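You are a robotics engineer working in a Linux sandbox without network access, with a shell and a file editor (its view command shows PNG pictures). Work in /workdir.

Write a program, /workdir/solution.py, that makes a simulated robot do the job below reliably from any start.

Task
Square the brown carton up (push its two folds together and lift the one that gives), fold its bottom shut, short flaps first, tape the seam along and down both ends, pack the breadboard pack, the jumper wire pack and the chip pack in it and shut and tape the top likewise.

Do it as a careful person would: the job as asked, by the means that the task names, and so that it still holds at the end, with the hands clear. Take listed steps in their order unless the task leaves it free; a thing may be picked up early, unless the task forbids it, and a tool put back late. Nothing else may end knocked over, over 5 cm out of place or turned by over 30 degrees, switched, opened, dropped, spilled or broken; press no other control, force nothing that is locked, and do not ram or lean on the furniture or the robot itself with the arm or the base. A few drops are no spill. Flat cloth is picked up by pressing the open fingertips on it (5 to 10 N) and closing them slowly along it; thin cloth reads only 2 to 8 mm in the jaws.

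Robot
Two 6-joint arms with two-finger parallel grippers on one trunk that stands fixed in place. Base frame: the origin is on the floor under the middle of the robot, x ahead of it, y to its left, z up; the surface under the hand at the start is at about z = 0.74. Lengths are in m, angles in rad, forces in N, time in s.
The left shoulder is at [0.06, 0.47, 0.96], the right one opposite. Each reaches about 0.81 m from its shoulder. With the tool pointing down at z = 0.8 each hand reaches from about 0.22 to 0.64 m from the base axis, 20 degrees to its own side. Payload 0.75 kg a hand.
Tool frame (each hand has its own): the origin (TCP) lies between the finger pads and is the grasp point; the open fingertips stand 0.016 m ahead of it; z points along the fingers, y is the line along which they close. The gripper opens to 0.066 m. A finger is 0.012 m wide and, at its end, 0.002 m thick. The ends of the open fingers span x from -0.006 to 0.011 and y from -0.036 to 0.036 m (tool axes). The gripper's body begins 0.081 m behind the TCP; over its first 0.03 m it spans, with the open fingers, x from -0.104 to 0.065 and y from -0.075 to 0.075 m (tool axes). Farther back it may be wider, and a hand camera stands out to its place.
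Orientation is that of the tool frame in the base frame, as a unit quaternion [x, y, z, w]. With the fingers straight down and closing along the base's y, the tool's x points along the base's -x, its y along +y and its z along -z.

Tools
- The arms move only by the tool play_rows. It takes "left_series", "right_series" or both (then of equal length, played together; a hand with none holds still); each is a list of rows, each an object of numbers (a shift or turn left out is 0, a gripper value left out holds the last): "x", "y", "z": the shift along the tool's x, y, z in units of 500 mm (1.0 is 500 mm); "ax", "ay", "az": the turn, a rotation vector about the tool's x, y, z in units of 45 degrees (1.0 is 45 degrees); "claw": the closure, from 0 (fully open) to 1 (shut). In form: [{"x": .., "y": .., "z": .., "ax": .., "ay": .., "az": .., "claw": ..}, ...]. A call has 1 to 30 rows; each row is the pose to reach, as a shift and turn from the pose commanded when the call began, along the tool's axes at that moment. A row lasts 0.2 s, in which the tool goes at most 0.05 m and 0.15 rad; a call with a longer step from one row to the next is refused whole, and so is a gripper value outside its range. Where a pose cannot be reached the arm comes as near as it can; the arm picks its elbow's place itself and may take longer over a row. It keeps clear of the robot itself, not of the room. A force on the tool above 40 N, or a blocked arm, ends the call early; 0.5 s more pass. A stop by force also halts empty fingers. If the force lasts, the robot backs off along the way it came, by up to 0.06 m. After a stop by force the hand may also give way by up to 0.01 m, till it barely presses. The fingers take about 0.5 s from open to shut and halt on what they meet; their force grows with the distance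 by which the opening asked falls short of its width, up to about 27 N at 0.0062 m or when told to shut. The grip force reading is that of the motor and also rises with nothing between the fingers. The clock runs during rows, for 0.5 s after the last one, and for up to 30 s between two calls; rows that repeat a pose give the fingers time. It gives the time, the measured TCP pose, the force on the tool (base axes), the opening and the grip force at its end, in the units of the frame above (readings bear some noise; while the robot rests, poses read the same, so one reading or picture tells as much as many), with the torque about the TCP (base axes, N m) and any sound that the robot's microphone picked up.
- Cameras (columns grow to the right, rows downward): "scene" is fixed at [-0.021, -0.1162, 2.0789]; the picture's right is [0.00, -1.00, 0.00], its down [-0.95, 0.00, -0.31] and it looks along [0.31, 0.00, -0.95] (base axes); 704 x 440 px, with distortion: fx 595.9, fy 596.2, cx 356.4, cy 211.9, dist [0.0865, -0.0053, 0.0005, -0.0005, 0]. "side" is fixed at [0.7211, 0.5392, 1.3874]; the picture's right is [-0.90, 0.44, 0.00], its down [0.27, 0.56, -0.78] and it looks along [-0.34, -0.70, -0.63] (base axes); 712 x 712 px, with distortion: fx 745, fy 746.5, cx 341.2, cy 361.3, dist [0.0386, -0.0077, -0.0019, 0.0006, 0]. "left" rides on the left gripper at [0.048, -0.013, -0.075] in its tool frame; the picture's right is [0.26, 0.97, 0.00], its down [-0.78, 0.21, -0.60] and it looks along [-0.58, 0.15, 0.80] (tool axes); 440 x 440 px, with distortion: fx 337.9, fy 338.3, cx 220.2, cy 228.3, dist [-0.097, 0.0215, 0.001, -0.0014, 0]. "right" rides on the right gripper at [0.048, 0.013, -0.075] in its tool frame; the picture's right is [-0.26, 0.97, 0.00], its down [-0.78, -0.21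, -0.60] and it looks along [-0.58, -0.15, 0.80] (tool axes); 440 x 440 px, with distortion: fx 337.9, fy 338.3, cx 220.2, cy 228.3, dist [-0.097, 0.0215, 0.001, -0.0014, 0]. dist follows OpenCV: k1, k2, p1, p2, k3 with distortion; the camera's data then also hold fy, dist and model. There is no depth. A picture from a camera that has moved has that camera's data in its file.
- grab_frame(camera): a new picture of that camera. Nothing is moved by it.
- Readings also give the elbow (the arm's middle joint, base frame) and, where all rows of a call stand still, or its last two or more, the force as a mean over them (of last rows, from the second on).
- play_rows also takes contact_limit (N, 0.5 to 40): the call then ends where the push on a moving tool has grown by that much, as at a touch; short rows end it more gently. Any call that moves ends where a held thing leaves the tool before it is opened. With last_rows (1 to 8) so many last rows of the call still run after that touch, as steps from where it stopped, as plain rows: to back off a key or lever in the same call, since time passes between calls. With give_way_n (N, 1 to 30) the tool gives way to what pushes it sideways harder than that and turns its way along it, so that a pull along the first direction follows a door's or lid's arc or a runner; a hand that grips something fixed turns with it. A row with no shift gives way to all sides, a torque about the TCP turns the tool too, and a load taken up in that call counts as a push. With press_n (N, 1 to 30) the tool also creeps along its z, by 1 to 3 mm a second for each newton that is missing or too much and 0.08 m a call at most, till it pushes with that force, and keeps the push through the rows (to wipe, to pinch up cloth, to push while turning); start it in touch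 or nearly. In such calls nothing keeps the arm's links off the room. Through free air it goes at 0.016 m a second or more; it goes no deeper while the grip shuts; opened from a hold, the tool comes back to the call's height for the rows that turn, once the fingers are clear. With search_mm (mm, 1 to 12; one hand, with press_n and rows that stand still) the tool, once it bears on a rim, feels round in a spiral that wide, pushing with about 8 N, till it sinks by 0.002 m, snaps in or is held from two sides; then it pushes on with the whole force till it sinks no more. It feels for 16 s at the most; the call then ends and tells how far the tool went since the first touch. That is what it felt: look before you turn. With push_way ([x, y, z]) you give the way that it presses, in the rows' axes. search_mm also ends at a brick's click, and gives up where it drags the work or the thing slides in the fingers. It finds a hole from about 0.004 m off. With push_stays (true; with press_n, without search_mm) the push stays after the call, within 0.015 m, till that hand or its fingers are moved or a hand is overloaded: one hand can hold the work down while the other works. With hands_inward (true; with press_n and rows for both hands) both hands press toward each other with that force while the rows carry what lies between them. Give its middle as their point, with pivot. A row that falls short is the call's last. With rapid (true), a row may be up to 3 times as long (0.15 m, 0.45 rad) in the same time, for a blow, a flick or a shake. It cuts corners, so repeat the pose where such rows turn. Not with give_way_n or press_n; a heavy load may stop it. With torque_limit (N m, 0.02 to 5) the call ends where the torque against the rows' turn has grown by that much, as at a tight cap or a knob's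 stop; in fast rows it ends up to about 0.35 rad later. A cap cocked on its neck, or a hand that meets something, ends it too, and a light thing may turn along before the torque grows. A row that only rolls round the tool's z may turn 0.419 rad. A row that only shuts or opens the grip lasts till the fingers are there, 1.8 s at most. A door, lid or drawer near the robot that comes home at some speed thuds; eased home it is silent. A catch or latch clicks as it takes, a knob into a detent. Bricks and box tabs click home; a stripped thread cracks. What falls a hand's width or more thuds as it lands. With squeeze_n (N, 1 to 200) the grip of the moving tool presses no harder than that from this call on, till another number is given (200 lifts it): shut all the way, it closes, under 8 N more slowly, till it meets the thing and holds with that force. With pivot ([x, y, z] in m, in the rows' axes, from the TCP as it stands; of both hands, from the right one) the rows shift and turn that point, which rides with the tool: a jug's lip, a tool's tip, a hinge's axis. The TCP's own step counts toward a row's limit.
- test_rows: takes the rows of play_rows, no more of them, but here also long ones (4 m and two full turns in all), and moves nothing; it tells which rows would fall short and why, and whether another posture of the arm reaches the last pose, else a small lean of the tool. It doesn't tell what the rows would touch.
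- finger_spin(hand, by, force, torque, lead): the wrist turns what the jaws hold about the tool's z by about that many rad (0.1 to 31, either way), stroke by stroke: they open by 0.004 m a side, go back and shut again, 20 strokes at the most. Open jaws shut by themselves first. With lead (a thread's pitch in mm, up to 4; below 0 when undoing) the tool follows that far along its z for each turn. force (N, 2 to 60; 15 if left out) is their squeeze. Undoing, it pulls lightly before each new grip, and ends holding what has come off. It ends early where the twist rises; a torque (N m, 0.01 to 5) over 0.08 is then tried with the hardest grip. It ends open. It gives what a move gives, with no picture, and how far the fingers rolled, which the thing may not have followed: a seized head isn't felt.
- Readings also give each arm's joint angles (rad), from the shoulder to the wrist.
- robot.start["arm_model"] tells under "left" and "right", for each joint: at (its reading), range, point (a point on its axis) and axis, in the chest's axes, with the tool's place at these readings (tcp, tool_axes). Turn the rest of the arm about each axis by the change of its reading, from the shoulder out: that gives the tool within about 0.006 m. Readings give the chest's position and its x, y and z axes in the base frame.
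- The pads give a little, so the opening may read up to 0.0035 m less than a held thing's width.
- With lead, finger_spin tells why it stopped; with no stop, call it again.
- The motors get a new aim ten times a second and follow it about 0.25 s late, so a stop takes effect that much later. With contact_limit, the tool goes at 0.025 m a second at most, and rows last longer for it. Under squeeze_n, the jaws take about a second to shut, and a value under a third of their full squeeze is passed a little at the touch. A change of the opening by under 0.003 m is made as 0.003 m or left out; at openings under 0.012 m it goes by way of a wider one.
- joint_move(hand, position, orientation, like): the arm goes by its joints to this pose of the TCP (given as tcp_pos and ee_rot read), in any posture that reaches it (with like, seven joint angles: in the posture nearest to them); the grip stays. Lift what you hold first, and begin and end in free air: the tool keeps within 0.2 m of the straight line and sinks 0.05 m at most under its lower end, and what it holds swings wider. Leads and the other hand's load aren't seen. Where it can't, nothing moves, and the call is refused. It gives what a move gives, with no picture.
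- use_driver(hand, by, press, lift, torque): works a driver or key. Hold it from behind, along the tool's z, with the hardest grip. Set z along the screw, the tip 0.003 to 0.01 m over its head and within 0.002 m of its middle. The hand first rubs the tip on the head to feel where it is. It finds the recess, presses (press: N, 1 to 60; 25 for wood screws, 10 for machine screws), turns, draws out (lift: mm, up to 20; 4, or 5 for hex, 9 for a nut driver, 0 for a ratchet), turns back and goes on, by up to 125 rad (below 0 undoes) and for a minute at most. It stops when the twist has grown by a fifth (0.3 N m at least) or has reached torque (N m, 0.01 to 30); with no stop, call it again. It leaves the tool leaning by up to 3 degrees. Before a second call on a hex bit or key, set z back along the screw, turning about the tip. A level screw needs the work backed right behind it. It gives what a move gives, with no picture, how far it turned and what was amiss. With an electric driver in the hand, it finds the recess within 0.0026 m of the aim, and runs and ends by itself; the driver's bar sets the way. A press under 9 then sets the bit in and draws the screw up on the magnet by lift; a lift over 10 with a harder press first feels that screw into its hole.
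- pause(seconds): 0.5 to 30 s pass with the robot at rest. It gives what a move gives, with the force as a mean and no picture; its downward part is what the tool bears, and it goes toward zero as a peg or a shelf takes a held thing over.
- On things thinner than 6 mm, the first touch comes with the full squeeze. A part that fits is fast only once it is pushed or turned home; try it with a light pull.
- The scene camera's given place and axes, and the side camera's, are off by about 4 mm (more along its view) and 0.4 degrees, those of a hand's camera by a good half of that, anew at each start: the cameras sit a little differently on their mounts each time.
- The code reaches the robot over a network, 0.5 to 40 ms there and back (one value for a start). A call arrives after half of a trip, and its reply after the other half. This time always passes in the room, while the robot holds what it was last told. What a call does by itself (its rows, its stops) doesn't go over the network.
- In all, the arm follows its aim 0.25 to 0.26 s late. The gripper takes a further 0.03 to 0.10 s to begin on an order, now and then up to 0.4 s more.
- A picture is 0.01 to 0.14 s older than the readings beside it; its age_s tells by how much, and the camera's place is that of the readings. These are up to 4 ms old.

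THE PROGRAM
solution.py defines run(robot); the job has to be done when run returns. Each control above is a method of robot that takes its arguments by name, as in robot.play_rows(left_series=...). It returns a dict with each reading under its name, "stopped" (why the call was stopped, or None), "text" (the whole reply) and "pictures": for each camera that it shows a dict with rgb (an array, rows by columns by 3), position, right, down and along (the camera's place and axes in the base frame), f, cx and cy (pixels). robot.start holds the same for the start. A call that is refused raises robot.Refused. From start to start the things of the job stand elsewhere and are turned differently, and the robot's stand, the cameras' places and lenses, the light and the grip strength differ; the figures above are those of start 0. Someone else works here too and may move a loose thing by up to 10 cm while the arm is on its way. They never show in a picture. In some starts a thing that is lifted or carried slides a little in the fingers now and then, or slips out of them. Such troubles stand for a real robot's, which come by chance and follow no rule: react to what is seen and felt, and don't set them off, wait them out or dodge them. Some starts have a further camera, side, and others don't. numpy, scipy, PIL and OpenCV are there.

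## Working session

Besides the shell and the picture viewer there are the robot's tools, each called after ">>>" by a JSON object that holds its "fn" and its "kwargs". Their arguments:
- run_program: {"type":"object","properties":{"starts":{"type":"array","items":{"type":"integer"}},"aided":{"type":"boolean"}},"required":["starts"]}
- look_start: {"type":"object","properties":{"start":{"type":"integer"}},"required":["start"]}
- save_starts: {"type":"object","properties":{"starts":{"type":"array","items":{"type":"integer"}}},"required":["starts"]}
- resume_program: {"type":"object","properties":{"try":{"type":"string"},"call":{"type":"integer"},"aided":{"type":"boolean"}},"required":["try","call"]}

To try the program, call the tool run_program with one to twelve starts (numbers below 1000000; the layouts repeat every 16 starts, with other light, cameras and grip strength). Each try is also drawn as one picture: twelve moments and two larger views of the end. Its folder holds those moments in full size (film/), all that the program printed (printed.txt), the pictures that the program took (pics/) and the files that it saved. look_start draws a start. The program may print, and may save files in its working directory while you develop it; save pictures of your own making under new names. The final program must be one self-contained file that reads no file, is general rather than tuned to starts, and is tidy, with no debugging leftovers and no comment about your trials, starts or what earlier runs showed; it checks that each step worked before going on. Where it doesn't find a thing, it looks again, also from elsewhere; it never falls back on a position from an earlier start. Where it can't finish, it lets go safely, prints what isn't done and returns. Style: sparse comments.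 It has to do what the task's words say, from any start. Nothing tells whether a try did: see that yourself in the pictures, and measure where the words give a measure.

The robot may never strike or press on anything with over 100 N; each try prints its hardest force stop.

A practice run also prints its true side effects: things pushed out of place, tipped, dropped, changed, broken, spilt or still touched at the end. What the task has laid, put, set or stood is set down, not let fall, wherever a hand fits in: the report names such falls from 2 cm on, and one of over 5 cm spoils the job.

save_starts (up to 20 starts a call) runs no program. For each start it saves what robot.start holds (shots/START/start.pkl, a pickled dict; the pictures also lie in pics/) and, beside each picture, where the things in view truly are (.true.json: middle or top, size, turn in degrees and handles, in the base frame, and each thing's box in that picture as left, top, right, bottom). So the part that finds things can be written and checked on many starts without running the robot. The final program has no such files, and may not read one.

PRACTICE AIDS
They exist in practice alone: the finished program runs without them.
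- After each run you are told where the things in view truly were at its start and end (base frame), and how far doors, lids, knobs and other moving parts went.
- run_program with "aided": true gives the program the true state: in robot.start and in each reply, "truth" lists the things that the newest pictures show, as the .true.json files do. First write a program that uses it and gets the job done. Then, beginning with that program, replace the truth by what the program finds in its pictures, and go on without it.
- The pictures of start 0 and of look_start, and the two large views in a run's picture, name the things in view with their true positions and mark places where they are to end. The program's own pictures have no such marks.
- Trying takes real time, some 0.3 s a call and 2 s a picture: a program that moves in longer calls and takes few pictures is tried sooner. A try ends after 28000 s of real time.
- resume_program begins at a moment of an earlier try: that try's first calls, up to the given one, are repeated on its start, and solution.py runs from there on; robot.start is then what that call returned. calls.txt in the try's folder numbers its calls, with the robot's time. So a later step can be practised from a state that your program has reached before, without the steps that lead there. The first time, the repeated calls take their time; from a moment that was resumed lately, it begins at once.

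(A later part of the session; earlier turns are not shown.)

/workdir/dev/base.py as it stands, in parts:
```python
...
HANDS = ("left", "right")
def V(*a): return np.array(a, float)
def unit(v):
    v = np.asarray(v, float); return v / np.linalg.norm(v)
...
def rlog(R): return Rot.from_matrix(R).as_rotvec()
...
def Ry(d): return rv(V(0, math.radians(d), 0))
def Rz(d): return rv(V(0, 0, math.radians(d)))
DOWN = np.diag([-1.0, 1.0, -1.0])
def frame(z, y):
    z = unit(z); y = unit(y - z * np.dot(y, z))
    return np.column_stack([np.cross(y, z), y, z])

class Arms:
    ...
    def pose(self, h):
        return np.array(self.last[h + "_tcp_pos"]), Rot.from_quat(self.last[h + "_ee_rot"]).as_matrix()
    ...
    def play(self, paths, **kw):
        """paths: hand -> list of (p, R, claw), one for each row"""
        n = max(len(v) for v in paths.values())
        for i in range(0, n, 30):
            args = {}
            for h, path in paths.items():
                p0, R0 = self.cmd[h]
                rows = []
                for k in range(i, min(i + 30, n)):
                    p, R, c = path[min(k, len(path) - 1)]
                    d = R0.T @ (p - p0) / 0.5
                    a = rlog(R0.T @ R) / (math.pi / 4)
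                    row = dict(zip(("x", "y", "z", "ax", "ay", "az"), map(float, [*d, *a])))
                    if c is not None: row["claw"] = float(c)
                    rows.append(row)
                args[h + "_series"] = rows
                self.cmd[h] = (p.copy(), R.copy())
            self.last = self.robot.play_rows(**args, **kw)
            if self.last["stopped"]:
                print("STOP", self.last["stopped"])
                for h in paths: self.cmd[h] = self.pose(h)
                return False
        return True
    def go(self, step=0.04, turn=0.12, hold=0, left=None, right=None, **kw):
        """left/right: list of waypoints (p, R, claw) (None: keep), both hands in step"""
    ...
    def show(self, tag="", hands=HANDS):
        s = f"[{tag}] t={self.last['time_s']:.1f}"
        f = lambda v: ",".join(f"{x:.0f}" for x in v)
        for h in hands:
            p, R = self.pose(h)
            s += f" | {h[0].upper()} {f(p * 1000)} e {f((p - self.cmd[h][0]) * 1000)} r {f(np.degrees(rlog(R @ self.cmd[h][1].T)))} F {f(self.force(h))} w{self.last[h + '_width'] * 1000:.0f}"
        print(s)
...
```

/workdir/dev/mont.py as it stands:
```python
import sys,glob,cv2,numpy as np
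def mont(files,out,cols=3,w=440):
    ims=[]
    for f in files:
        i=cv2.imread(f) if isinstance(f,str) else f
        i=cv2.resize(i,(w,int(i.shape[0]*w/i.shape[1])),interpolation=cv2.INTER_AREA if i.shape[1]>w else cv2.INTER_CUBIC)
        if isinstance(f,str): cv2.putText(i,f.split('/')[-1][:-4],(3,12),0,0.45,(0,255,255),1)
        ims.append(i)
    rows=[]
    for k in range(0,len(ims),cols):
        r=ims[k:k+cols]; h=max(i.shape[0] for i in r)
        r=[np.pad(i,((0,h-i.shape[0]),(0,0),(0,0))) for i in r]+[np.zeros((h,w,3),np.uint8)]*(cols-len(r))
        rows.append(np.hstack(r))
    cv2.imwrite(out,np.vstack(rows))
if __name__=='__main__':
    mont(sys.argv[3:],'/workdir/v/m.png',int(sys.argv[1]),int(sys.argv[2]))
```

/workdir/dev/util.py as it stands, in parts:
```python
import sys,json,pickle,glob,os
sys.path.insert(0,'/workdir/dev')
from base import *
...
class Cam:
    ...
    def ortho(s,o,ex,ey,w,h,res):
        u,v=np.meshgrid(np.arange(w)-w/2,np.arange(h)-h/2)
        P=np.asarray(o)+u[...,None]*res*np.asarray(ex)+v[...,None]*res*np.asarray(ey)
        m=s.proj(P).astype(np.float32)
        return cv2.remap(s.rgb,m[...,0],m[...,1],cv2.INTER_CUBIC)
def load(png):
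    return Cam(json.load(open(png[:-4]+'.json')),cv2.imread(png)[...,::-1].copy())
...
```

>>> {"fn": "run_program", "kwargs": {"starts": [4], "aided": true}}

```text
start 4: the program ran to its end; ended at 35 s after 22 calls; force stops 0; side effects: none; picture: runs/004_start4/film.png
truly, at the start (base frame, m): brown carton middle [0.365, -0.11, 0.742], turned -90.0 degrees; breadboard pack middle [0.568, 0.031, 0.75], turned -20.0 degrees; brown carton inside top [0.32, -0.11, 0.813], turned -90.0 degrees; jumper wire pack middle [0.395, 0.143, 0.753], turned -43.0 degrees; chip pack middle [0.402, 0.057, 0.752], turned -173.0 degrees; brown carton back wall middle [0.365, -0.25, 0.751], turned to 178.0 degrees (shut 90.0, open 0.0); brown carton back top flap middle [0.451, -0.25, 0.751], turned to 0.0 degrees (shut 90.0, open 0.0); brown carton back bottom flap middle [0.279, -0.25, 0.751], turned to 0.0 degrees (shut 90.0, open 0.0); brown carton front top flap middle [0.451, -0.11, 0.742], turned to 0.0 degrees (shut 90.0, open 0.0); brown carton left wall middle [0.365, -0.08, 0.748], turned to 2.0 degrees (shut 90.0, open 0.0); brown carton left top flap middle [0.447, -0.08, 0.748], turned to 0.0 degrees (shut 90.0, open 0.0); brown carton front bottom flap middle [0.279, -0.11, 0.742], turned to 0.0 degrees (shut 90.0, open 0.0); brown carton left bottom flap middle [0.283, -0.08, 0.748], turned to 0.0 degrees (shut 90.0, open 0.0); red tape gun middle [0.414, -0.461, 0.769], turned 10.0 degrees; red meter lead middle [0.57, 0.408, 0.806]; black meter lead middle [0.577, 0.406, 0.806]
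truly, at the end (base frame, m): brown carton middle [0.366, -0.106, 0.742], turned -91.0 degrees; breadboard pack middle [0.568, 0.031, 0.75], turned -20.0 degrees; brown carton inside top [0.321, -0.105, 0.813], turned -91.0 degrees; jumper wire pack middle [0.395, 0.143, 0.753], turned -43.0 degrees; chip pack middle [0.399, 0.062, 0.752], turned -173.0 degrees; brown carton back wall middle [0.364, -0.246, 0.751], turned to 178.0 degrees (shut 90.0, open 0.0); brown carton left wall middle [0.366, -0.076, 0.748], turned to 2.0 degrees (shut 90.0, open 0.0); brown carton back top flap middle [0.45, -0.247, 0.751], turned to 0.0 degrees (shut 90.0, open 0.0); brown carton back bottom flap middle [0.278, -0.244, 0.751], turned to 0.0 degrees (shut 90.0, open 0.0); brown carton left top flap middle [0.448, -0.077, 0.748], turned to 0.0 degrees (shut 90.0, open 0.0); brown carton left bottom flap middle [0.284, -0.075, 0.748], turned to 0.0 degrees (shut 90.0, open 0.0); brown carton front top flap middle [0.452, -0.107, 0.742], turned to 0.0 degrees (shut 90.0, open 0.0); brown carton front bottom flap middle [0.279, -0.105, 0.742], turned to 0.0 degrees (shut 90.0, open 0.0); red tape gun middle [0.413, -0.46, 0.769], turned 5.0 degrees; red meter lead middle [0.57, 0.408, 0.806]; black meter lead middle [0.577, 0.406, 0.806]
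truly, parts that move: brown carton back wall turns from 90 (shut) to 0 (open) degrees: 178 at the start, 178 to 178 on the way, 178 at the end; brown carton back top flap turns from 90 (shut) to 0 (open) degrees: 0 at the start, 0 to 0 on the way, 0 at the end; brown carton back bottom flap turns from 90 (shut) to 0 (open) degrees: 0 at the start, 0 to 0 on the way, 0 at the end; brown carton front top flap turns from 90 (shut) to 0 (open) degrees: 0 at the start, 0 to 0 on the way, 0 at the end; brown carton left wall turns from 90 (shut) to 0 (open) degrees: 2 at the start, 2 to 2 on the way, 2 at the end; brown carton left top flap turns from 90 (shut) to 0 (open) degrees: 0 at the start, 0 to 0 on the way, 0 at the end; brown carton front bottom flap turns from 90 (shut) to 0 (open) degrees: 0 at the start, 0 to 0 on the way, 0 at the end; brown carton left bottom flap turns from 90 (shut) to 0 (open) degrees: 0 at the start, 0 to 0 on the way, 0 at the end
w66 | R 367,-367,762 e 2,11,11 r 1,-3,4 F -5,3,20 w66
[push] t=8.5 | L 372,0,761 e 7,-1,12 r -1,-1,-0 F -3,5,10 w66 | R 373,-355,761 e 8,-4,10 r 1,-3,1 F -7,-6,23 w66
<> bbf=0 btf=0 bw=178 fbf=0 ftf=0 lbf=0 ltf=0 lw=2 | [0.366, -0.103, 0.742] yaw -90.0 tilt 0
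[5] t=9.4 | L 371,0,761 e 6,-1,12 r -1,-1,-0 F -2,3,8 w66 | R 370,-353,764 e 5,-2,-1 r 0,-0,-1 F 3,-2,-1 w66
<5> bbf=0 btf=0 bw=178 fbf=0 ftf=0 lbf=0 ltf=0 lw=2 | [0.366, -0.104, 0.742] yaw -91.0 tilt 0
[10] t=10.4 | L 371,0,761 e 6,-1,12 r -1,-1,-0 F -1,3,8 w66 | R 366,-348,773 e 1,1,-3 r 0,0,0 F 2,-0,-2 w66
<10> bbf=0 btf=0 bw=178 fbf=0 ftf=0 lbf=0 ltf=0 lw=2 | [0.366, -0.104, 0.742] yaw -91.0 tilt 0
[20] t=11.5 | L 371,-0,761 e 6,-2,12 r -1,-1,-0 F -1,2,7 w66 | R 366,-342,796 e 1,1,-2 r 0,0,-0 F 2,-0,-1 w66
<20> bbf=0 btf=0 bw=178 fbf=0 ftf=0 lbf=0 ltf=0 lw=2 | [0.366, -0.105, 0.742] yaw -91.0 tilt 0
[35] t=13.0 | L 371,-0,761 e 6,-2,12 r -1,-1,-0 F -1,2,7 w66 | R 363,-327,825 e -2,1,-4 r 0,1,-0 F 1,1,-2 w66
<35> bbf=0 btf=0 bw=178 fbf=0 ftf=0 lbf=0 ltf=0 lw=2 | [0.366, -0.105, 0.742] yaw -91.0 tilt 0
[50] t=14.5 | L 372,-1,761 e 7,-2,12 r -1,-1,-0 F -0,2,7 w66 | R 361,-296,842 e -4,1,-4 r 0,1,0 F 0,-1,-2 w66
<50> bbf=0 btf=0 bw=178 fbf=0 ftf=0 lbf=0 ltf=0 lw=2 | [0.366, -0.105, 0.742] yaw -91.0 tilt 0
[70] t=16.3 | L 372,-1,761 e 7,-2,11 r -1,-1,-0 F -1,2,7 w66 | R 362,-261,861 e -3,-1,-5 r 0,1,0 F 1,-0,-2 w66
<70> bbf=0 btf=0 bw=178 fbf=0 ftf=0 lbf=0 ltf=0 lw=2 | [0.366, -0.105, 0.742] yaw -91.0 tilt 0
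[90] t=18.0 | L 372,-1,761 e 7,-2,11 r -1,-1,0 F -0,2,7 w66 | R 364,-219,875 e -1,-0,1 r 0,0,0 F -2,0,0 w66
<90> bbf=0 btf=0 bw=178 fbf=0 ftf=0 lbf=0 ltf=0 lw=2 | [0.366, -0.105, 0.742] yaw -91.0 tilt 0
[105] t=19.3 | L 372,-1,761 e 7,-2,11 r -1,-1,0 F -1,2,8 w66 | R 364,-190,871 e -1,-2,2 r -0,0,0 F -2,-1,0 w66
<105> bbf=0 btf=0 bw=178 fbf=0 ftf=0 lbf=0 ltf=0 lw=2 | [0.366, -0.105, 0.742] yaw -91.0 tilt 0
[120] t=20.6 | L 372,-1,761 e 7,-2,11 r -1,-1,0 F -2,2,7 w66 | R 364,-161,859 e -1,-2,2 r -0,-0,0 F -1,-2,1 w66
<120> bbf=0 btf=0 bw=178 fbf=0 ftf=0 lbf=0 ltf=0 lw=2 | [0.366, -0.106, 0.742] yaw -91.0 tilt 0
<over> bbf=0 btf=0 bw=178 fbf=0 ftf=0 lbf=0 ltf=0 lw=2 | [0.366, -0.106, 0.742] yaw -91.0 tilt 0
<released> bbf=0 btf=0 bw=178 fbf=0 ftf=0 lbf=0 ltf=0 lw=2 | [0.366, -0.106, 0.742] yaw -91.0 tilt 0
<released> bbf=0 btf=0 bw=178 fbf=0 ftf=0 lbf=0 ltf=0 lw=2 | [0.366, -0.106, 0.742] yaw -91.0 tilt 0
<10s> bbf=0 btf=0 bw=178 fbf=0 ftf=0 lbf=0 ltf=0 lw=2 | [0.366, -0.106, 0.742] yaw -91.0 tilt 0
```

```bash
cd /workdir; ./mm 3 430 '0[0-9][1-9]_side' '0[1-9]0_side'; head -8 $(ls -d runs/* | tail -1)/printed.txt
```

```text
[above] t=3.5 | L 364,61,903 e -1,1,3 r -0,-0,0 F -3,1,-0 w66 | R 367,-358,923 e 2,2,3 r 0,-1,0 F -0,-0,1 w66
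[low] t=4.9 | L 364,21,786 e -1,1,4 r -0,0,-0 F -1,2,2 w66 | R 368,-373,788 e 3,4,5 r 0,-0,1 F 0,0,1 w66
[down] t=6.6 | L 366,12,764 e 1,-8,15 r -1,-2,-1 F -2,2,10 w66 | R 367,-367,762 e 2,11,11 r 1,-3,4 F -5,3,20 w66
[push] t=8.5 | L 372,0,761 e 7,-1,12 r -1,-1,-0 F -3,5,10 w66 | R 373,-355,761 e 8,-4,10 r 1,-3,1 F -7,-6,23 w66
<> bbf=0 btf=0 bw=178 fbf=0 ftf=0 lbf=0 ltf=0 lw=2 | [0.366, -0.103, 0.742] yaw -90.0 tilt 0
[5] t=9.4 | L 371,0,761 e 6,-1,12 r -1,-1,-0 F -2,3,8 w66 | R 370,-353,764 e 5,-2,-1 r 0,-0,-1 F 3,-2,-1 w66
<5> bbf=0 btf=0 bw=178 fbf=0 ftf=0 lbf=0 ltf=0 lw=2 | [0.366, -0.104, 0.742] yaw -91.0 tilt 0
[10] t=10.4 | L 371,0,761 e 6,-1,12 r -1,-1,-0 F -1,3,8 w66 | R 366,-348,773 e 1,1,-3 r 0,0,0 F 2,-0,-2 w66
```

View /workdir/v/m.png

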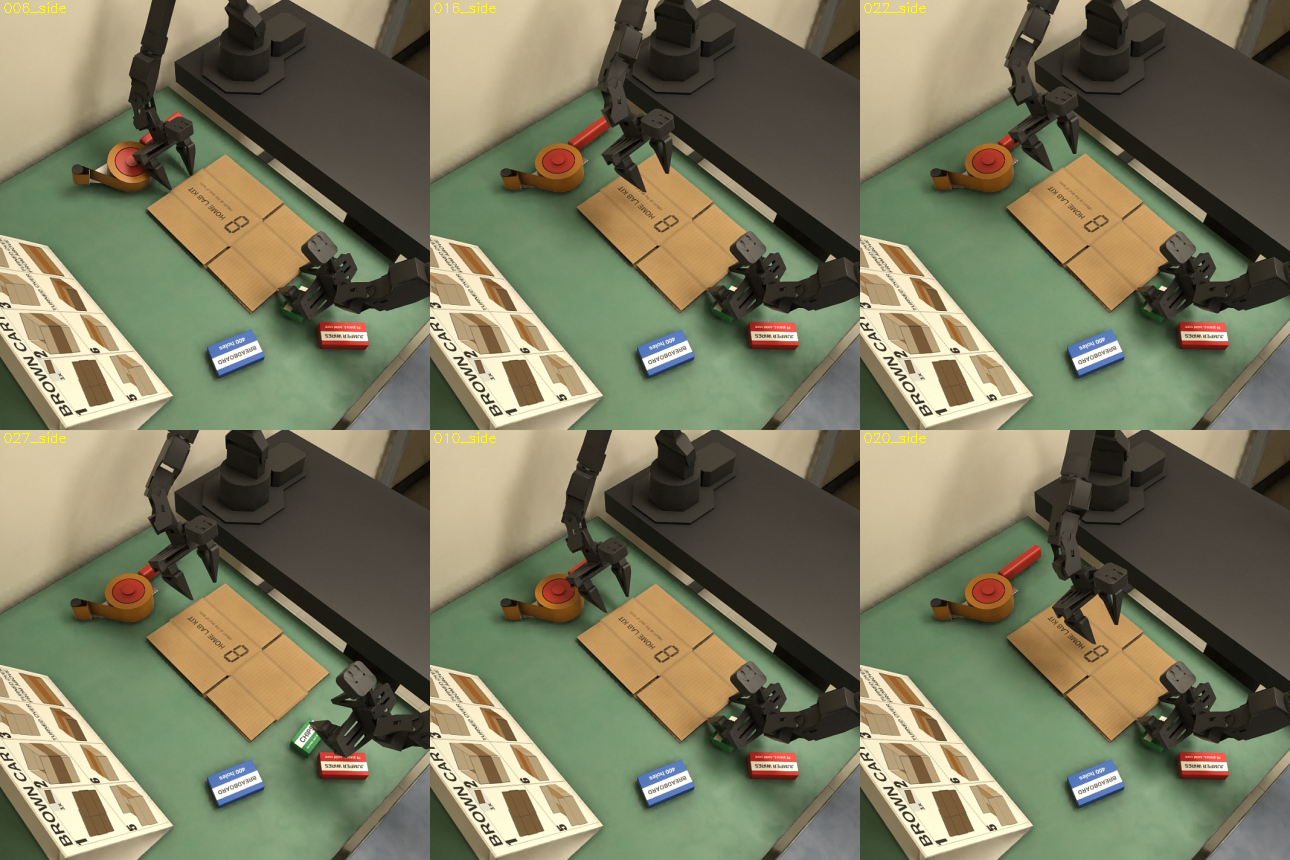

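```bash
cd /workdir; cat > dev/e3.py <<'EOF'
import pickle
def run(robot):
    A = Arms(robot)
    c = robot.start['pictures']['side']
    log=[]
    def snap(cam):
        p=A.snap(cam); log.append((cam,{k:v for k,v in A.last.items() if k!='pictures'},p,A.shot['truth']))
    A.go(left=(V(0.2,0.45,1.0),DOWN), right=(V(0.4,-0.1,1.0),DOWN))
    P = c['position']+c['along']*0.68+c['down']*0.07
    print(P)
    for y in (c['right'], c['along'], -c['right']):
        A.go(right=(P,frame(c['down'],y),0),hold=3); A.show(); snap('side')
        if y is c['along']: continue
        A.go(right=(None,None,1),hold=6); A.show(); snap('side')
    A.go(right=(V(0.45,-0.4,0.98),DOWN,0))
    g=V(0.493,-0.441,0.769); ax=Rz(13)@V(1,0,0); ay=Rz(13)@V(0,1,0)
    along=unit(V(-0.58,-0.15,0.8)); cp=V(0.048,0.013,-0.075)
    def look(target,R,d):
        A.go(right=(target-R@(along*d+cp)-R@V(0.0,0,0),R),hold=2); A.show('look',('right',)); snap('right')
    for t,R,d in ((g+ax*0.06,Rz(13)@Ry(30)@DOWN,0.24),(g+ax*0.15,Rz(13)@Ry(30)@DOWN,0.17),(g+ax*0.15,Rz(-40)@Ry(10)@DOWN,0.19),(g-ax*0.03,Rz(13)@Ry(25)@DOWN,0.25),(g+ax*0.05,Rz(-77)@DOWN,0.27),(g+ax*0.1,Rz(60)@Ry(10)@DOWN,0.22)):
        look(t,R,d)
    A.go(right=(V(0.25,-0.3,1.1),DOWN,0)); snap('scene'); snap('side')
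    pickle.dump(log,open('log.pkl','wb'))
EOF
./mk dev/base.py dev/e3.py
```

```text
(no output)
```

>>> {"fn": "run_program", "kwargs": {"starts": [12], "aided": true}}

```text
start 12: the program ran to its end; ended at 30 s after 27 calls; force stops 0; side effects: none; picture: runs/005_start12/film.png
truly, at the start (base frame, m): brown carton middle [0.354, -0.138, 0.742], turned -73.0 degrees; breadboard pack middle [0.636, 0.068, 0.75], turned -28.0 degrees; brown carton inside top [0.311, -0.151, 0.813], turned -73.0 degrees; jumper wire pack middle [0.412, 0.163, 0.753], turned 135.0 degrees; chip pack middle [0.386, 0.024, 0.752], turned -170.0 degrees; brown carton back wall middle [0.394, -0.272, 0.751], turned to 178.0 degrees (shut 90.0, open 0.0); brown carton left wall middle [0.345, -0.109, 0.748], turned to 2.0 degrees (shut 90.0, open 0.0); brown carton back bottom flap middle [0.311, -0.297, 0.751], turned to 0.0 degrees (shut 90.0, open 0.0); brown carton front bottom flap middle [0.271, -0.163, 0.742], turned to 0.0 degrees (shut 90.0, open 0.0); brown carton left bottom flap middle [0.266, -0.133, 0.748], turned to 0.0 degrees (shut 90.0, open 0.0); brown carton back top flap middle [0.476, -0.248, 0.751], turned to 0.0 degrees (shut 90.0, open 0.0); brown carton front top flap middle [0.436, -0.113, 0.742], turned to 0.0 degrees (shut 90.0, open 0.0); brown carton left top flap middle [0.424, -0.086, 0.748], turned to 0.0 degrees (shut 90.0, open 0.0); red tape gun middle [0.493, -0.441, 0.769], turned 13.0 degrees; red meter lead middle [0.57, 0.408, 0.806]; black meter lead middle [0.577, 0.406, 0.806]
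truly, at the end (base frame, m): brown carton middle [0.354, -0.138, 0.742], turned -73.0 degrees; breadboard pack middle [0.636, 0.068, 0.75], turned -28.0 degrees; brown carton inside top [0.311, -0.151, 0.813], turned -73.0 degrees; jumper wire pack middle [0.412, 0.163, 0.753], turned 135.0 degrees; chip pack middle [0.386, 0.024, 0.752], turned -170.0 degrees; brown carton front top flap middle [0.436, -0.113, 0.742], turned to 0.0 degrees (shut 90.0, open 0.0); brown carton left top flap middle [0.424, -0.086, 0.748], turned to 0.0 degrees (shut 90.0, open 0.0); brown carton back top flap middle [0.476, -0.248, 0.751], turned to 0.0 degrees (shut 90.0, open 0.0); brown carton left wall middle [0.345, -0.109, 0.748], turned to 2.0 degrees (shut 90.0, open 0.0); brown carton back wall middle [0.394, -0.272, 0.751], turned to 178.0 degrees (shut 90.0, open 0.0); brown carton left bottom flap middle [0.266, -0.133, 0.748], turned to 0.0 degrees (shut 90.0, open 0.0); brown carton front bottom flap middle [0.271, -0.163, 0.742], turned to 0.0 degrees (shut 90.0, open 0.0); brown carton back bottom flap middle [0.311, -0.297, 0.751], turned to 0.0 degrees (shut 90.0, open 0.0); red tape gun middle [0.493, -0.441, 0.769], turned 13.0 degrees; carton leaflet middle [0.807, -0.256, 0.873], turned -97.0 degrees; red meter lead middle [0.57, 0.408, 0.806]
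truly, parts that move: brown carton back wall turns from 90 (shut) to 0 (open) degrees: 178 at the start, 178 to 178 on the way, 178 at the end; brown carton left wall turns from 90 (shut) to 0 (open) degrees: 2 at the start, 2 to 2 on the way, 2 at the end; brown carton back bottom flap turns from 90 (shut) to 0 (open) degrees: 0 at the start, 0 to 0 on the way, 0 at the end; brown carton front bottom flap turns from 90 (shut) to 0 (open) degrees: 0 at the start, 0 to 0 on the way, 0 at the end; brown carton left bottom flap turns from 90 (shut) to 0 (open) degrees: 0 at the start, 0 to 0 on the way, 0 at the end; brown carton back top flap turns from 90 (shut) to 0 (open) degrees: 0 at the start, 0 to 0 on the way, 0 at the end; brown carton front top flap turns from 90 (shut) to 0 (open) degrees: 0 at the start, 0 to 0 on the way, 0 at the end; brown carton left top flap turns from 90 (shut) to 0 (open) degrees: 0 at the start, 0 to 0 on the way, 0 at the end
[0.4065 0.1693 0.906 ]
[] t=5.8 | L 202,448,1000 e 2,-2,-0 r -1,-0,0 F 0,-1,1 w66 | R 406,101,926 e -1,-69,20 r -9,6,-25 F -2,-3,0 w66
[] t=8.2 | L 202,448,999 e 2,-2,-1 r -1,-0,0 F 2,-1,1 w66 | R 405,101,926 e -1,-68,20 r -9,6,-24 F -1,-1,-1 w0
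[] t=12.1 | L 202,448,999 e 2,-2,-1 r -1,-0,0 F 1,-1,0 w66 | R 405,101,928 e -1,-68,22 r -8,6,-25 F 2,2,1 w66
[] t=14.9 | L 202,448,999 e 2,-2,-1 r -1,-0,0 F 1,-0,-0 w66 | R 403,99,921 e -3,-70,15 r -11,20,-45 F 5,7,3 w66
[] t=17.2 | L 201,448,999 e 1,-2,-1 r -1,-0,0 F 1,-1,0 w66 | R 402,98,911 e -4,-72,5 r -12,20,-46 F 8,13,4 w0
[look] t=19.2 | R 402,98,911 e -124,507,-5 r -22,11,-136 F 4,6,2 w66
[look] t=19.9 | R 402,98,911 e -221,496,64 r -22,11,-136 F 4,7,2 w66
[look] t=20.8 | R 404,97,909 e -208,462,53 r 9,20,-89 F -1,-2,-3 w66
[look] t=21.6 | R 402,103,918 e -22,534,-5 r -15,15,-138 F 0,-1,-1 w66
[look] t=25.3 | R 393,-40,902 e -151,277,-8 r -25,10,-133 F 10,11,6 w66
[look] t=28.4 | R 332,22,901 e -211,483,19 r 38,12,163 F 9,12,4 w66
```

```bash
cd /workdir; rm -f v/m.png; cat > /tmp/a.py <<'EOF'
import sys; sys.path.insert(0,'/workdir/dev')
from util import *
R=sorted(glob.glob('runs/*'))[-1]
log=pickle.load(open(R+'/log.pkl','rb'))
ims=[]
for k in (0,1,2):
    cam,rd,p,tr=log[k]; c=Cam(p)
    P=np.array(rd['right_tcp_pos']); M=Rot.from_quat(rd['right_ee_rot']).as_matrix()
    ex=M[:,1] if k<2 else M[:,0]
    im=c.ortho(P-0.1*M[:,2],ex,M[:,2],480,560,0.0005)[...,::-1].copy()
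    im=(255*(im/255.)**0.6).astype(np.uint8)
    for g in range(-120,121,20):
        cv2.line(im,(240+2*g,0),(240+2*g,560),(255,255,0),1) if g%40==0 else None; cv2.putText(im,str(g),(242+2*g,555),0,0.3,(0,0,255))
    for g in range(-240,41,20):
        y=280+2*(g+100); cv2.line(im,(0,y),(480,y),(255,255,0),1) if g%40==0 else None; cv2.putText(im,str(g),(0,y-2),0,0.35,(0,0,255))
    ims.append(im)
cv2.imwrite('v/m.png',np.hstack(ims))
EOF
python3 /tmp/a.py
```

```text
(no output)
```

View /workdir/v/m.png

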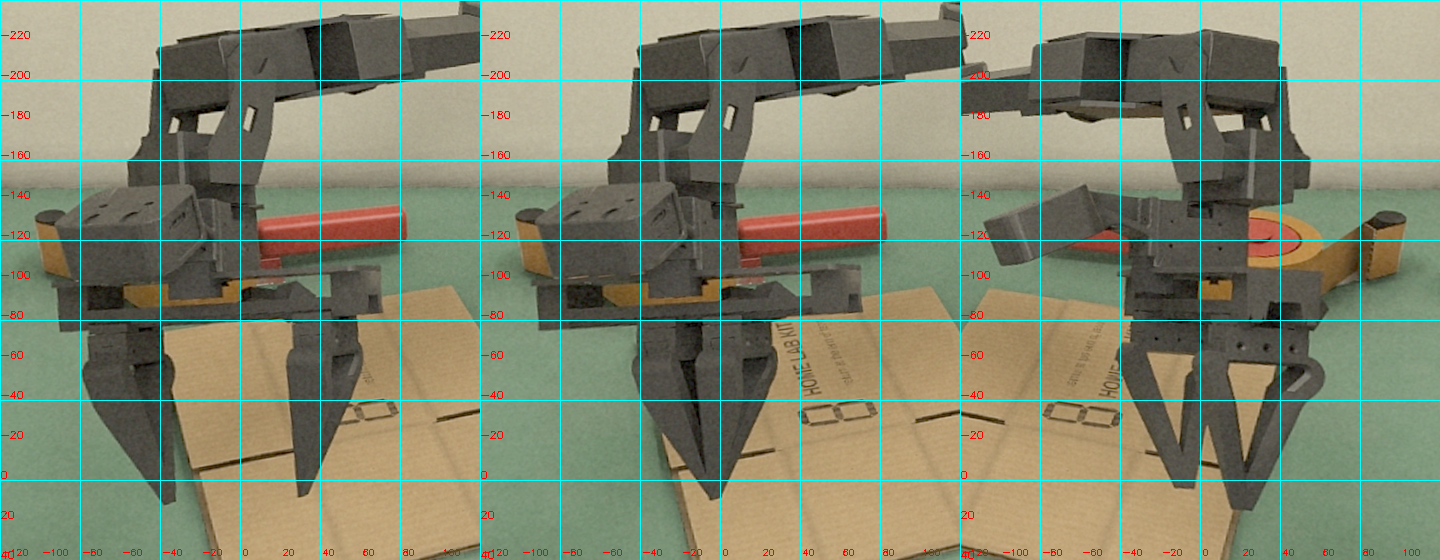

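```bash
cd /workdir; cat > dev/kin.py <<'EOF'

SIGN = {"left": -1.0, "right": 1.0}
SHOULDER = {"left": V(0.06, 0.47, 0.96), "right": V(0.06, -0.47, 0.96)}
UPPER, BENT, FORE, HANDLEN = math.hypot(0.3, 0.06), math.atan2(0.06, 0.3), 0.3, 0.2
LIMITS = np.array([[-3.05, 3.05], [-1.81, 1.22], [0.04, 3.1], [-3.05, 3.05], [-1.83, 2.19], [-3.05, 3.05]])
TOOL0 = np.array([[0, 0, 1.0], [0, 1, 0], [-1, 0, 0]])

def _r(axis, a):
    c, s = math.cos(a), math.sin(a)
    if axis == 0: return np.array([[1, 0, 0], [0, c, -s], [0, s, c]])
    if axis == 1: return np.array([[c, 0, s], [0, 1, 0], [-s, 0, c]])
    return np.array([[c, -s, 0], [s, c, 0], [0, 0, 1]])

def joints_of(reply, h):
    q, s = reply[h + "_joint angles"], SIGN[h]
    return V(s * q[0], q[1], q[3], s * q[4], q[5], s * q[6])

def chain(h, q):
    """Joint axes, points on them, and the tool's pose."""
    R1 = _r(2, q[0])
    elbow = SHOULDER[h] + R1 @ _r(1, q[1]) @ V(0.06, 0, 0.3)
    R3 = R1 @ _r(1, q[1] + q[2] - math.pi / 2)
    wrist = elbow + R3[:, 0] * FORE
    R4 = R3 @ _r(0, q[3])
    R = R4 @ _r(1, q[4]) @ _r(0, q[5]) @ TOOL0
    axes = np.array([V(0, 0, 1), R1[:, 1], R1[:, 1], R3[:, 0], R4[:, 1], R[:, 2]])
    points = np.array([SHOULDER[h], SHOULDER[h], elbow, wrist, wrist, wrist])
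    return axes, points, wrist + R[:, 2] * HANDLEN, R

def fk(h, q): return chain(h, q)[2:]

def ik(h, p, R, near=None):
    w = p - R[:, 2] * HANDLEN - SHOULDER[h]
    r, d = math.hypot(w[0], w[1]), np.linalg.norm(w)
    if not 0.1 < d < UPPER + FORE - 1e-4: return None
    q1 = math.atan2(w[1], w[0])
    lean = math.atan2(r, w[2]) - math.acos((UPPER ** 2 + d * d - FORE ** 2) / (2 * UPPER * d))
    q2 = lean - BENT
    q3 = math.acos((d * d - UPPER ** 2 - FORE ** 2) / (2 * UPPER * FORE)) + BENT
    M = (_r(2, q1) @ _r(1, q2 + q3 - math.pi / 2)).T @ R @ TOOL0.T
    out = []
    for s in (1, -1):
        q = V(q1, q2, q3, math.atan2(s * M[1, 0], -s * M[2, 0]), s * math.acos(np.clip(M[0, 0], -1, 1)), math.atan2(s * M[0, 1], s * M[0, 2]))
        out.append(q)
    if near is None: return out[0]
    return min(out, key=lambda q: np.abs(q - near).sum())

def margin(q):
    return -9.0 if q is None else float(min((q - LIMITS[:, 0]).min(), (LIMITS[:, 1] - q).min()))
EOF
cat > /tmp/a.py <<'EOF'
import sys; sys.path.insert(0,'/workdir/dev')
from util import *
exec(open('dev/kin.py').read())
log=pickle.load(open('runs/005_start12/log.pkl','rb'))
for rd in [l[1] for l in log[::3]]+[pickle.load(open(f'shots/{s}/start.pkl','rb')) for s in range(3)]:
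  for h in HANDS:
    q=joints_of(rd,h); p,R=fk(h,q); P=np.array(rd[h+'_tcp_pos']); M=Rot.from_quat(rd[h+'_ee_rot']).as_matrix()
    print(h,((p-P)*1000).round(1),np.degrees(rlog(R@M.T)).round(1),np.abs(ik(h,P,M,q)-q).max().round(3))
EOF
python3 /tmp/a.py
echo "exec(open('/workdir/dev/kin.py').read())" >> dev/util.py
python3 - <<'EOF'
s=open('/workdir/dev/base.py').read()
s=s.replace('''        n = max(len(v) for v in paths.values())
        for i in range(0, n, 30):''','''        n = max(len(v) for v in paths.values())
        for h, path in paths.items():
            q = joints_of(self.last, h)
            for k, (p, R, c) in enumerate(path):
                q2 = ik(h, p, R, q)
                if margin(q2) < 0.01 or np.abs(q2 - q).max() > 0.9:
                    raise RuntimeError(f"{h} row {k}/{n} unreachable {p} q={q} -> {q2}")
                q = q2
        for i in range(0, n, 30):''')
open('/workdir/dev/base.py','w').write(s)
s=open('/workdir/dev/e3.py').read()
s=s.replace("P = c['position']+c['along']*0.68+c['down']*0.07","P = V(0.40,-0.08,0.87); al=unit(P+V(0,-0.03,0.06)-c['position']); rt=unit(np.cross(al,V(0,0,1))); dn=np.cross(al,rt); c=dict(right=rt,along=al,down=dn)")
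s=s.replace("for y in (c['right'], c['along'], -c['right']):","for y in (c['right'], -c['along']):").replace("if y is c['along']: continue","if y is not c['right']: continue").replace("A.show(); ","").replace("A.show('look',('right',)); ","")
open('/workdir/dev/e3.py','w').write(s)
EOF
./mk dev/base.py dev/kin.py dev/e3.py
```

```text
left [0.2 0.2 0.4] [-0.  0.  0.] 0.003
right [-0.   0.3 -1. ] [0.  0.  0.1] 0.01
left [ 0.1  0.2 -0. ] [-0.   0.1  0. ] 0.002
right [-0.1  0.6  0.1] [ 0.  -0.1 -0. ] 0.215
left [0.4 0.2 0.2] [-0.   0.1 -0.1] 0.004
right [ 0.1  0.  -0.5] [ 0.  -0.1 -0.1] 0.167
left [ 0.1 -0.1  0.2] [-0.   0.  -0.1] 0.001
right [-0.4  0.5 -0.2] [-0.  -0.1  0.1] 0.246
left [ 0.2 -0.1  0.3] [-0.   0.  -0.1] 0.001Traceback (most recent call last):
  File "/tmp/a.py", line 8, in <module>
    print(h,((p-P)*1000).round(1),np.degrees(rlog(R@M.T)).round(1),np.abs(ik(h,P,M,q)-q).max().round(3))
                                                                          ~~~~~~~~~~~^~
TypeError: unsupported operand type(s) for -: 'NoneType' and 'float'
```

>>> {"fn": "run_program", "kwargs": {"starts": [12], "aided": true}}

```text
start 12: the program crashed; ended at 17 s after 10 calls; force stops 0; side effects: none; picture: runs/006_start12/film.png
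truly, at the start (base frame, m): brown carton middle [0.354, -0.138, 0.742], turned -73.0 degrees; breadboard pack middle [0.636, 0.068, 0.75], turned -28.0 degrees; brown carton inside top [0.311, -0.151, 0.813], turned -73.0 degrees; jumper wire pack middle [0.412, 0.163, 0.753], turned 135.0 degrees; chip pack middle [0.386, 0.024, 0.752], turned -170.0 degrees; brown carton back wall middle [0.394, -0.272, 0.751], turned to 178.0 degrees (shut 90.0, open 0.0); brown carton left wall middle [0.345, -0.109, 0.748], turned to 2.0 degrees (shut 90.0, open 0.0); brown carton back bottom flap middle [0.311, -0.297, 0.751], turned to 0.0 degrees (shut 90.0, open 0.0); brown carton front bottom flap middle [0.271, -0.163, 0.742], turned to 0.0 degrees (shut 90.0, open 0.0); brown carton left bottom flap middle [0.266, -0.133, 0.748], turned to 0.0 degrees (shut 90.0, open 0.0); brown carton back top flap middle [0.476, -0.248, 0.751], turned to 0.0 degrees (shut 90.0, open 0.0); brown carton front top flap middle [0.436, -0.113, 0.742], turned to 0.0 degrees (shut 90.0, open 0.0); brown carton left top flap middle [0.424, -0.086, 0.748], turned to 0.0 degrees (shut 90.0, open 0.0); red tape gun middle [0.493, -0.441, 0.769], turned 13.0 degrees; red meter lead middle [0.57, 0.408, 0.806]; black meter lead middle [0.577, 0.406, 0.806]
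truly, at the end (base frame, m): brown carton middle [0.354, -0.138, 0.742], turned -73.0 degrees; breadboard pack middle [0.636, 0.068, 0.75], turned -28.0 degrees; brown carton inside top [0.311, -0.151, 0.813], turned -73.0 degrees; jumper wire pack middle [0.412, 0.163, 0.753], turned 135.0 degrees; chip pack middle [0.386, 0.024, 0.752], turned -170.0 degrees; red tape gun middle [0.493, -0.441, 0.769], turned 13.0 degrees; brown carton right top flap middle [0.481, -0.277, 0.744], turned to -0.0 degrees (shut 90.0, open 0.0); brown carton back top flap middle [0.476, -0.248, 0.751], turned to 0.0 degrees (shut 90.0, open 0.0); brown carton right wall middle [0.402, -0.301, 0.744], turned to 2.0 degrees (shut 90.0, open 0.0); brown carton back wall middle [0.394, -0.272, 0.751], turned to 178.0 degrees (shut 90.0, open 0.0); brown carton back bottom flap middle [0.311, -0.297, 0.751], turned to 0.0 degrees (shut 90.0, open 0.0); carton leaflet middle [0.807, -0.256, 0.873], turned -97.0 degrees; brown carton front top flap middle [0.436, -0.113, 0.742], turned to 0.0 degrees (shut 90.0, open 0.0); brown carton left top flap middle [0.424, -0.086, 0.748], turned to 0.0 degrees (shut 90.0, open 0.0); brown carton left wall middle [0.345, -0.109, 0.748], turned to 2.0 degrees (shut 90.0, open 0.0); brown carton front bottom flap middle [0.271, -0.163, 0.742], turned to 0.0 degrees (shut 90.0, open 0.0)
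truly, parts that move: brown carton back wall turns from 90 (shut) to 0 (open) degrees: 178 at the start, 178 to 178 on the way, 178 at the end; brown carton left wall turns from 90 (shut) to 0 (open) degrees: 2 at the start, 2 to 2 on the way, 2 at the end; brown carton back bottom flap turns from 90 (shut) to 0 (open) degrees: 0 at the start, 0 to 0 on the way, 0 at the end; brown carton front bottom flap turns from 90 (shut) to 0 (open) degrees: 0 at the start, 0 to 0 on the way, 0 at the end; brown carton left bottom flap turns from 90 (shut) to 0 (open) degrees: 0 at the start, 0 to 0 on the way, 0 at the end; brown carton back top flap turns from 90 (shut) to 0 (open) degrees: 0 at the start, 0 to 0 on the way, 0 at the end; brown carton front top flap turns from 90 (shut) to 0 (open) degrees: 0 at the start, 0 to 0 on the way, 0 at the end; brown carton left top flap turns from 90 (shut) to 0 (open) degrees: 0 at the start, 0 to 0 on the way, 0 at the end
[ 0.4  -0.08  0.87]
Traceback (most recent call last):
  File "solution.py", line 173, in run
    look(t,R,d)
    ~~~~^^^^^^^
  File "solution.py", line 171, in look
    A.go(right=(target-R@(along*d+cp)-R@V(0.0,0,0),R),hold=2); snap('right')
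    ~~~~^^^^^^^^^^^^^^^^^^^^^^^^^^^^^^^^^^^^^^^^^^^^^^^^^^^^^
  File "solution.py", line 79, in go
    return self.play(paths, **kw)
           ~~~~~~~~~^^^^^^^^^^^^^
  File "solution.py", line 38, in play
    raise RuntimeError(f"{h} row {k}/{n} unreachable {p} q={q} -> {q2}")
RuntimeError: right row 0/5 unreachable [ 0.5587 -0.4058  0.8931] q=[ 0.145  0.883  0.735 -0.031  2.047 -0.091] -> None
```

```bash
cd /workdir; python3 - <<'EOF'
s=open('/workdir/dev/e3.py').read()
a=s.index("    for t,R,d in (("); b=s.index("        look(t,R,d)")
s=s[:a]+"    for t,R,d in ((g+ax*0.06,Rz(13)@Ry(12)@DOWN,0.24),(g+ax*0.14,Rz(13)@Ry(5)@DOWN,0.17),(g+ax*0.14,Rz(-50)@DOWN,0.19),(g-ax*0.04,Rz(13)@Ry(25)@DOWN,0.25),(g+ax*0.05,Rz(-77)@DOWN,0.27),(g+ax*0.1,Rz(60)@DOWN,0.22),(g-ax*0.05,Rz(60)@DOWN,0.25)):\n        try: look(t,R,d)\n        except RuntimeError as e: print(e)\n"+s[b+len("        look(t,R,d)\n"):]
open('/workdir/dev/e3.py','w').write(s)
EOF
./mk dev/base.py dev/kin.py dev/e3.py
```

```text
(no output)
```

>>> {"fn": "run_program", "kwargs": {"starts": [12], "aided": true}}

```text
start 12: the program ran to its end; ended at 38 s after 25 calls; force stops 0; side effects: none; picture: runs/007_start12/film.png
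truly, at the start (base frame, m): brown carton middle [0.354, -0.138, 0.742], turned -73.0 degrees; breadboard pack middle [0.636, 0.068, 0.75], turned -28.0 degrees; brown carton inside top [0.311, -0.151, 0.813], turned -73.0 degrees; jumper wire pack middle [0.412, 0.163, 0.753], turned 135.0 degrees; chip pack middle [0.386, 0.024, 0.752], turned -170.0 degrees; brown carton back wall middle [0.394, -0.272, 0.751], turned to 178.0 degrees (shut 90.0, open 0.0); brown carton left wall middle [0.345, -0.109, 0.748], turned to 2.0 degrees (shut 90.0, open 0.0); brown carton back bottom flap middle [0.311, -0.297, 0.751], turned to 0.0 degrees (shut 90.0, open 0.0); brown carton front bottom flap middle [0.271, -0.163, 0.742], turned to 0.0 degrees (shut 90.0, open 0.0); brown carton left bottom flap middle [0.266, -0.133, 0.748], turned to 0.0 degrees (shut 90.0, open 0.0); brown carton back top flap middle [0.476, -0.248, 0.751], turned to 0.0 degrees (shut 90.0, open 0.0); brown carton front top flap middle [0.436, -0.113, 0.742], turned to 0.0 degrees (shut 90.0, open 0.0); brown carton left top flap middle [0.424, -0.086, 0.748], turned to 0.0 degrees (shut 90.0, open 0.0); red tape gun middle [0.493, -0.441, 0.769], turned 13.0 degrees; red meter lead middle [0.57, 0.408, 0.806]; black meter lead middle [0.577, 0.406, 0.806]
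truly, at the end (base frame, m): brown carton middle [0.354, -0.138, 0.742], turned -73.0 degrees; breadboard pack middle [0.636, 0.068, 0.75], turned -28.0 degrees; brown carton inside top [0.311, -0.151, 0.813], turned -73.0 degrees; jumper wire pack middle [0.412, 0.163, 0.753], turned 135.0 degrees; chip pack middle [0.386, 0.024, 0.752], turned -170.0 degrees; brown carton back bottom flap middle [0.311, -0.297, 0.751], turned to 0.0 degrees (shut 90.0, open 0.0); brown carton back wall middle [0.394, -0.272, 0.751], turned to 178.0 degrees (shut 90.0, open 0.0); brown carton front bottom flap middle [0.271, -0.163, 0.742], turned to 0.0 degrees (shut 90.0, open 0.0); brown carton left bottom flap middle [0.266, -0.133, 0.748], turned to 0.0 degrees (shut 90.0, open 0.0); brown carton left wall middle [0.345, -0.109, 0.748], turned to 2.0 degrees (shut 90.0, open 0.0); red meter lead middle [0.57, 0.408, 0.806]; brown carton back top flap middle [0.476, -0.248, 0.751], turned to 0.0 degrees (shut 90.0, open 0.0); black meter lead middle [0.577, 0.406, 0.806]; brown carton front top flap middle [0.436, -0.113, 0.742], turned to 0.0 degrees (shut 90.0, open 0.0); brown carton left top flap middle [0.424, -0.086, 0.748], turned to 0.0 degrees (shut 90.0, open 0.0)
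truly, parts that move: brown carton back wall turns from 90 (shut) to 0 (open) degrees: 178 at the start, 178 to 178 on the way, 178 at the end; brown carton left wall turns from 90 (shut) to 0 (open) degrees: 2 at the start, 2 to 2 on the way, 2 at the end; brown carton back bottom flap turns from 90 (shut) to 0 (open) degrees: 0 at the start, 0 to 0 on the way, 0 at the end; brown carton front bottom flap turns from 90 (shut) to 0 (open) degrees: 0 at the start, 0 to 0 on the way, 0 at the end; brown carton left bottom flap turns from 90 (shut) to 0 (open) degrees: 0 at the start, 0 to 0 on the way, 0 at the end; brown carton back top flap turns from 90 (shut) to 0 (open) degrees: 0 at the start, 0 to 0 on the way, 0 at the end; brown carton front top flap turns from 90 (shut) to 0 (open) degrees: 0 at the start, 0 to 0 on the way, 0 at the end; brown carton left top flap turns from 90 (shut) to 0 (open) degrees: 0 at the start, 0 to 0 on the way, 0 at the end
[ 0.4  -0.08  0.87]
```

```bash
cd /workdir; rm -f v/m.png; cat > /tmp/a.py <<'EOF'
import sys; sys.path.insert(0,'/workdir/dev')
from util import *
R=sorted(glob.glob('runs/*'))[-1]
log=pickle.load(open(R+'/log.pkl','rb'))
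ims=[]
for k in (0,2):
    cam,rd,p,tr=log[k]; c=Cam(p)
    P=np.array(rd['right_tcp_pos']); M=Rot.from_quat(rd['right_ee_rot']).as_matrix()
    ex=M[:,1] if k<2 else M[:,0]
    im=c.ortho(P-0.1*M[:,2],ex,M[:,2],480,560,0.0005)[...,::-1].copy()
    im=(255*(im/255.)**0.6).astype(np.uint8)
    for g in range(-120,121,20):
        cv2.line(im,(240+2*g,0),(240+2*g,560),(255,255,0),1) if g%40==0 else None; cv2.putText(im,str(g),(242+2*g,555),0,0.3,(0,0,255))
    for g in range(-240,41,20):
        y=280+2*(g+100); cv2.line(im,(0,y),(480,y),(255,255,0),1) if g%40==0 else None; cv2.putText(im,str(g),(0,y-2),0,0.35,(0,0,255))
    ims.append(im)
g=[l[2]['rgb'][...,::-1] for l in log if l[0]=='right']
mont(g,'v/g.png',4,360)
cv2.imwrite('v/m.png',np.hstack(ims))
EOF
python3 /tmp/a.py
```

```text
(no output)
```

View /workdir/v/m.png

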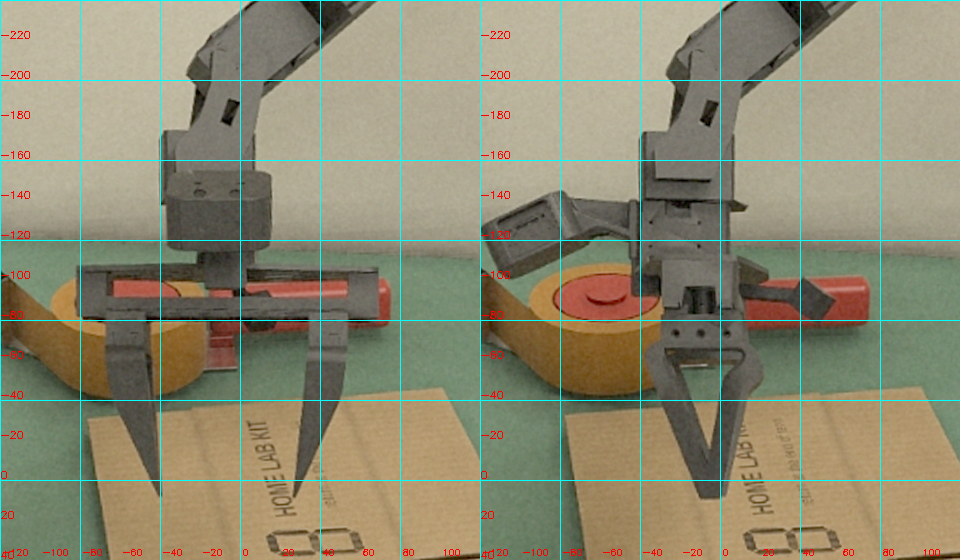

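View /workdir/v/g.png

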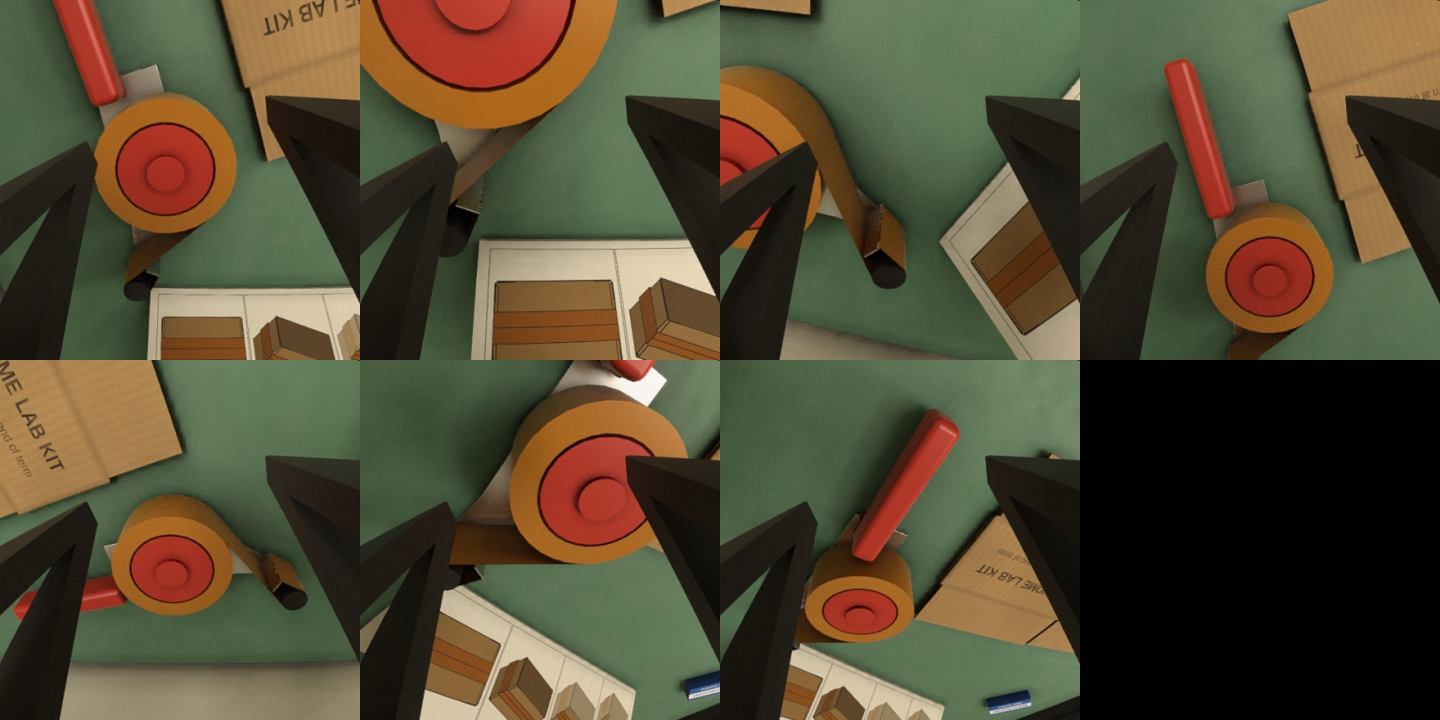

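```bash
cd /workdir; rm -f v/m.png; cat > /tmp/a.py <<'EOF'
import sys; sys.path.insert(0,'/workdir/dev')
from util import *
log=pickle.load(open('runs/007_start12/log.pkl','rb'))
L=[l for l in log if l[0]=='right']
for l in L[:7]:
    print([(t['name'].replace('brown carton ',''),t.get('box')) for t in l[3] if 'box' in t and 'gun' in t['name']])
g=V(0.493,-0.441,0.769); ax=Rz(13)@V(1,0,0); ay=Rz(13)@V(0,1,0)
ims=[]
for k,z in ((0,0.795),(3,0.785),(4,0.795)):
    c=Cam(L[k][2])
    im=c.ortho(V(g[0],g[1],z),ax,-ay,1360,560,0.00025)[...,::-1].copy()
    for x in range(-160,161,20):
        cv2.line(im,(680+4*x,0),(680+4*x,560),(255,255,0),1); cv2.putText(im,str(x),(682+4*x,555),0,0.4,(255,255,255))
    for y in range(-60,61,20):
        cv2.line(im,(0,280-4*y),(1360,280-4*y),(255,255,0),1); cv2.putText(im,str(y),(0,278-4*y),0,0.4,(255,255,255))
    ims.append(im); print((c.p-g)@Rz(13))
cv2.imwrite('v/m.png',np.vstack(ims[:2]))
EOF
python3 /tmp/a.py
```

```text
[]
[]
[]
[]
[]
[]
[]
[-0.0378  0.0367  0.2181]
[-0.0829  0.0388  0.2359]
[0.0873 0.1584 0.216 ]
```

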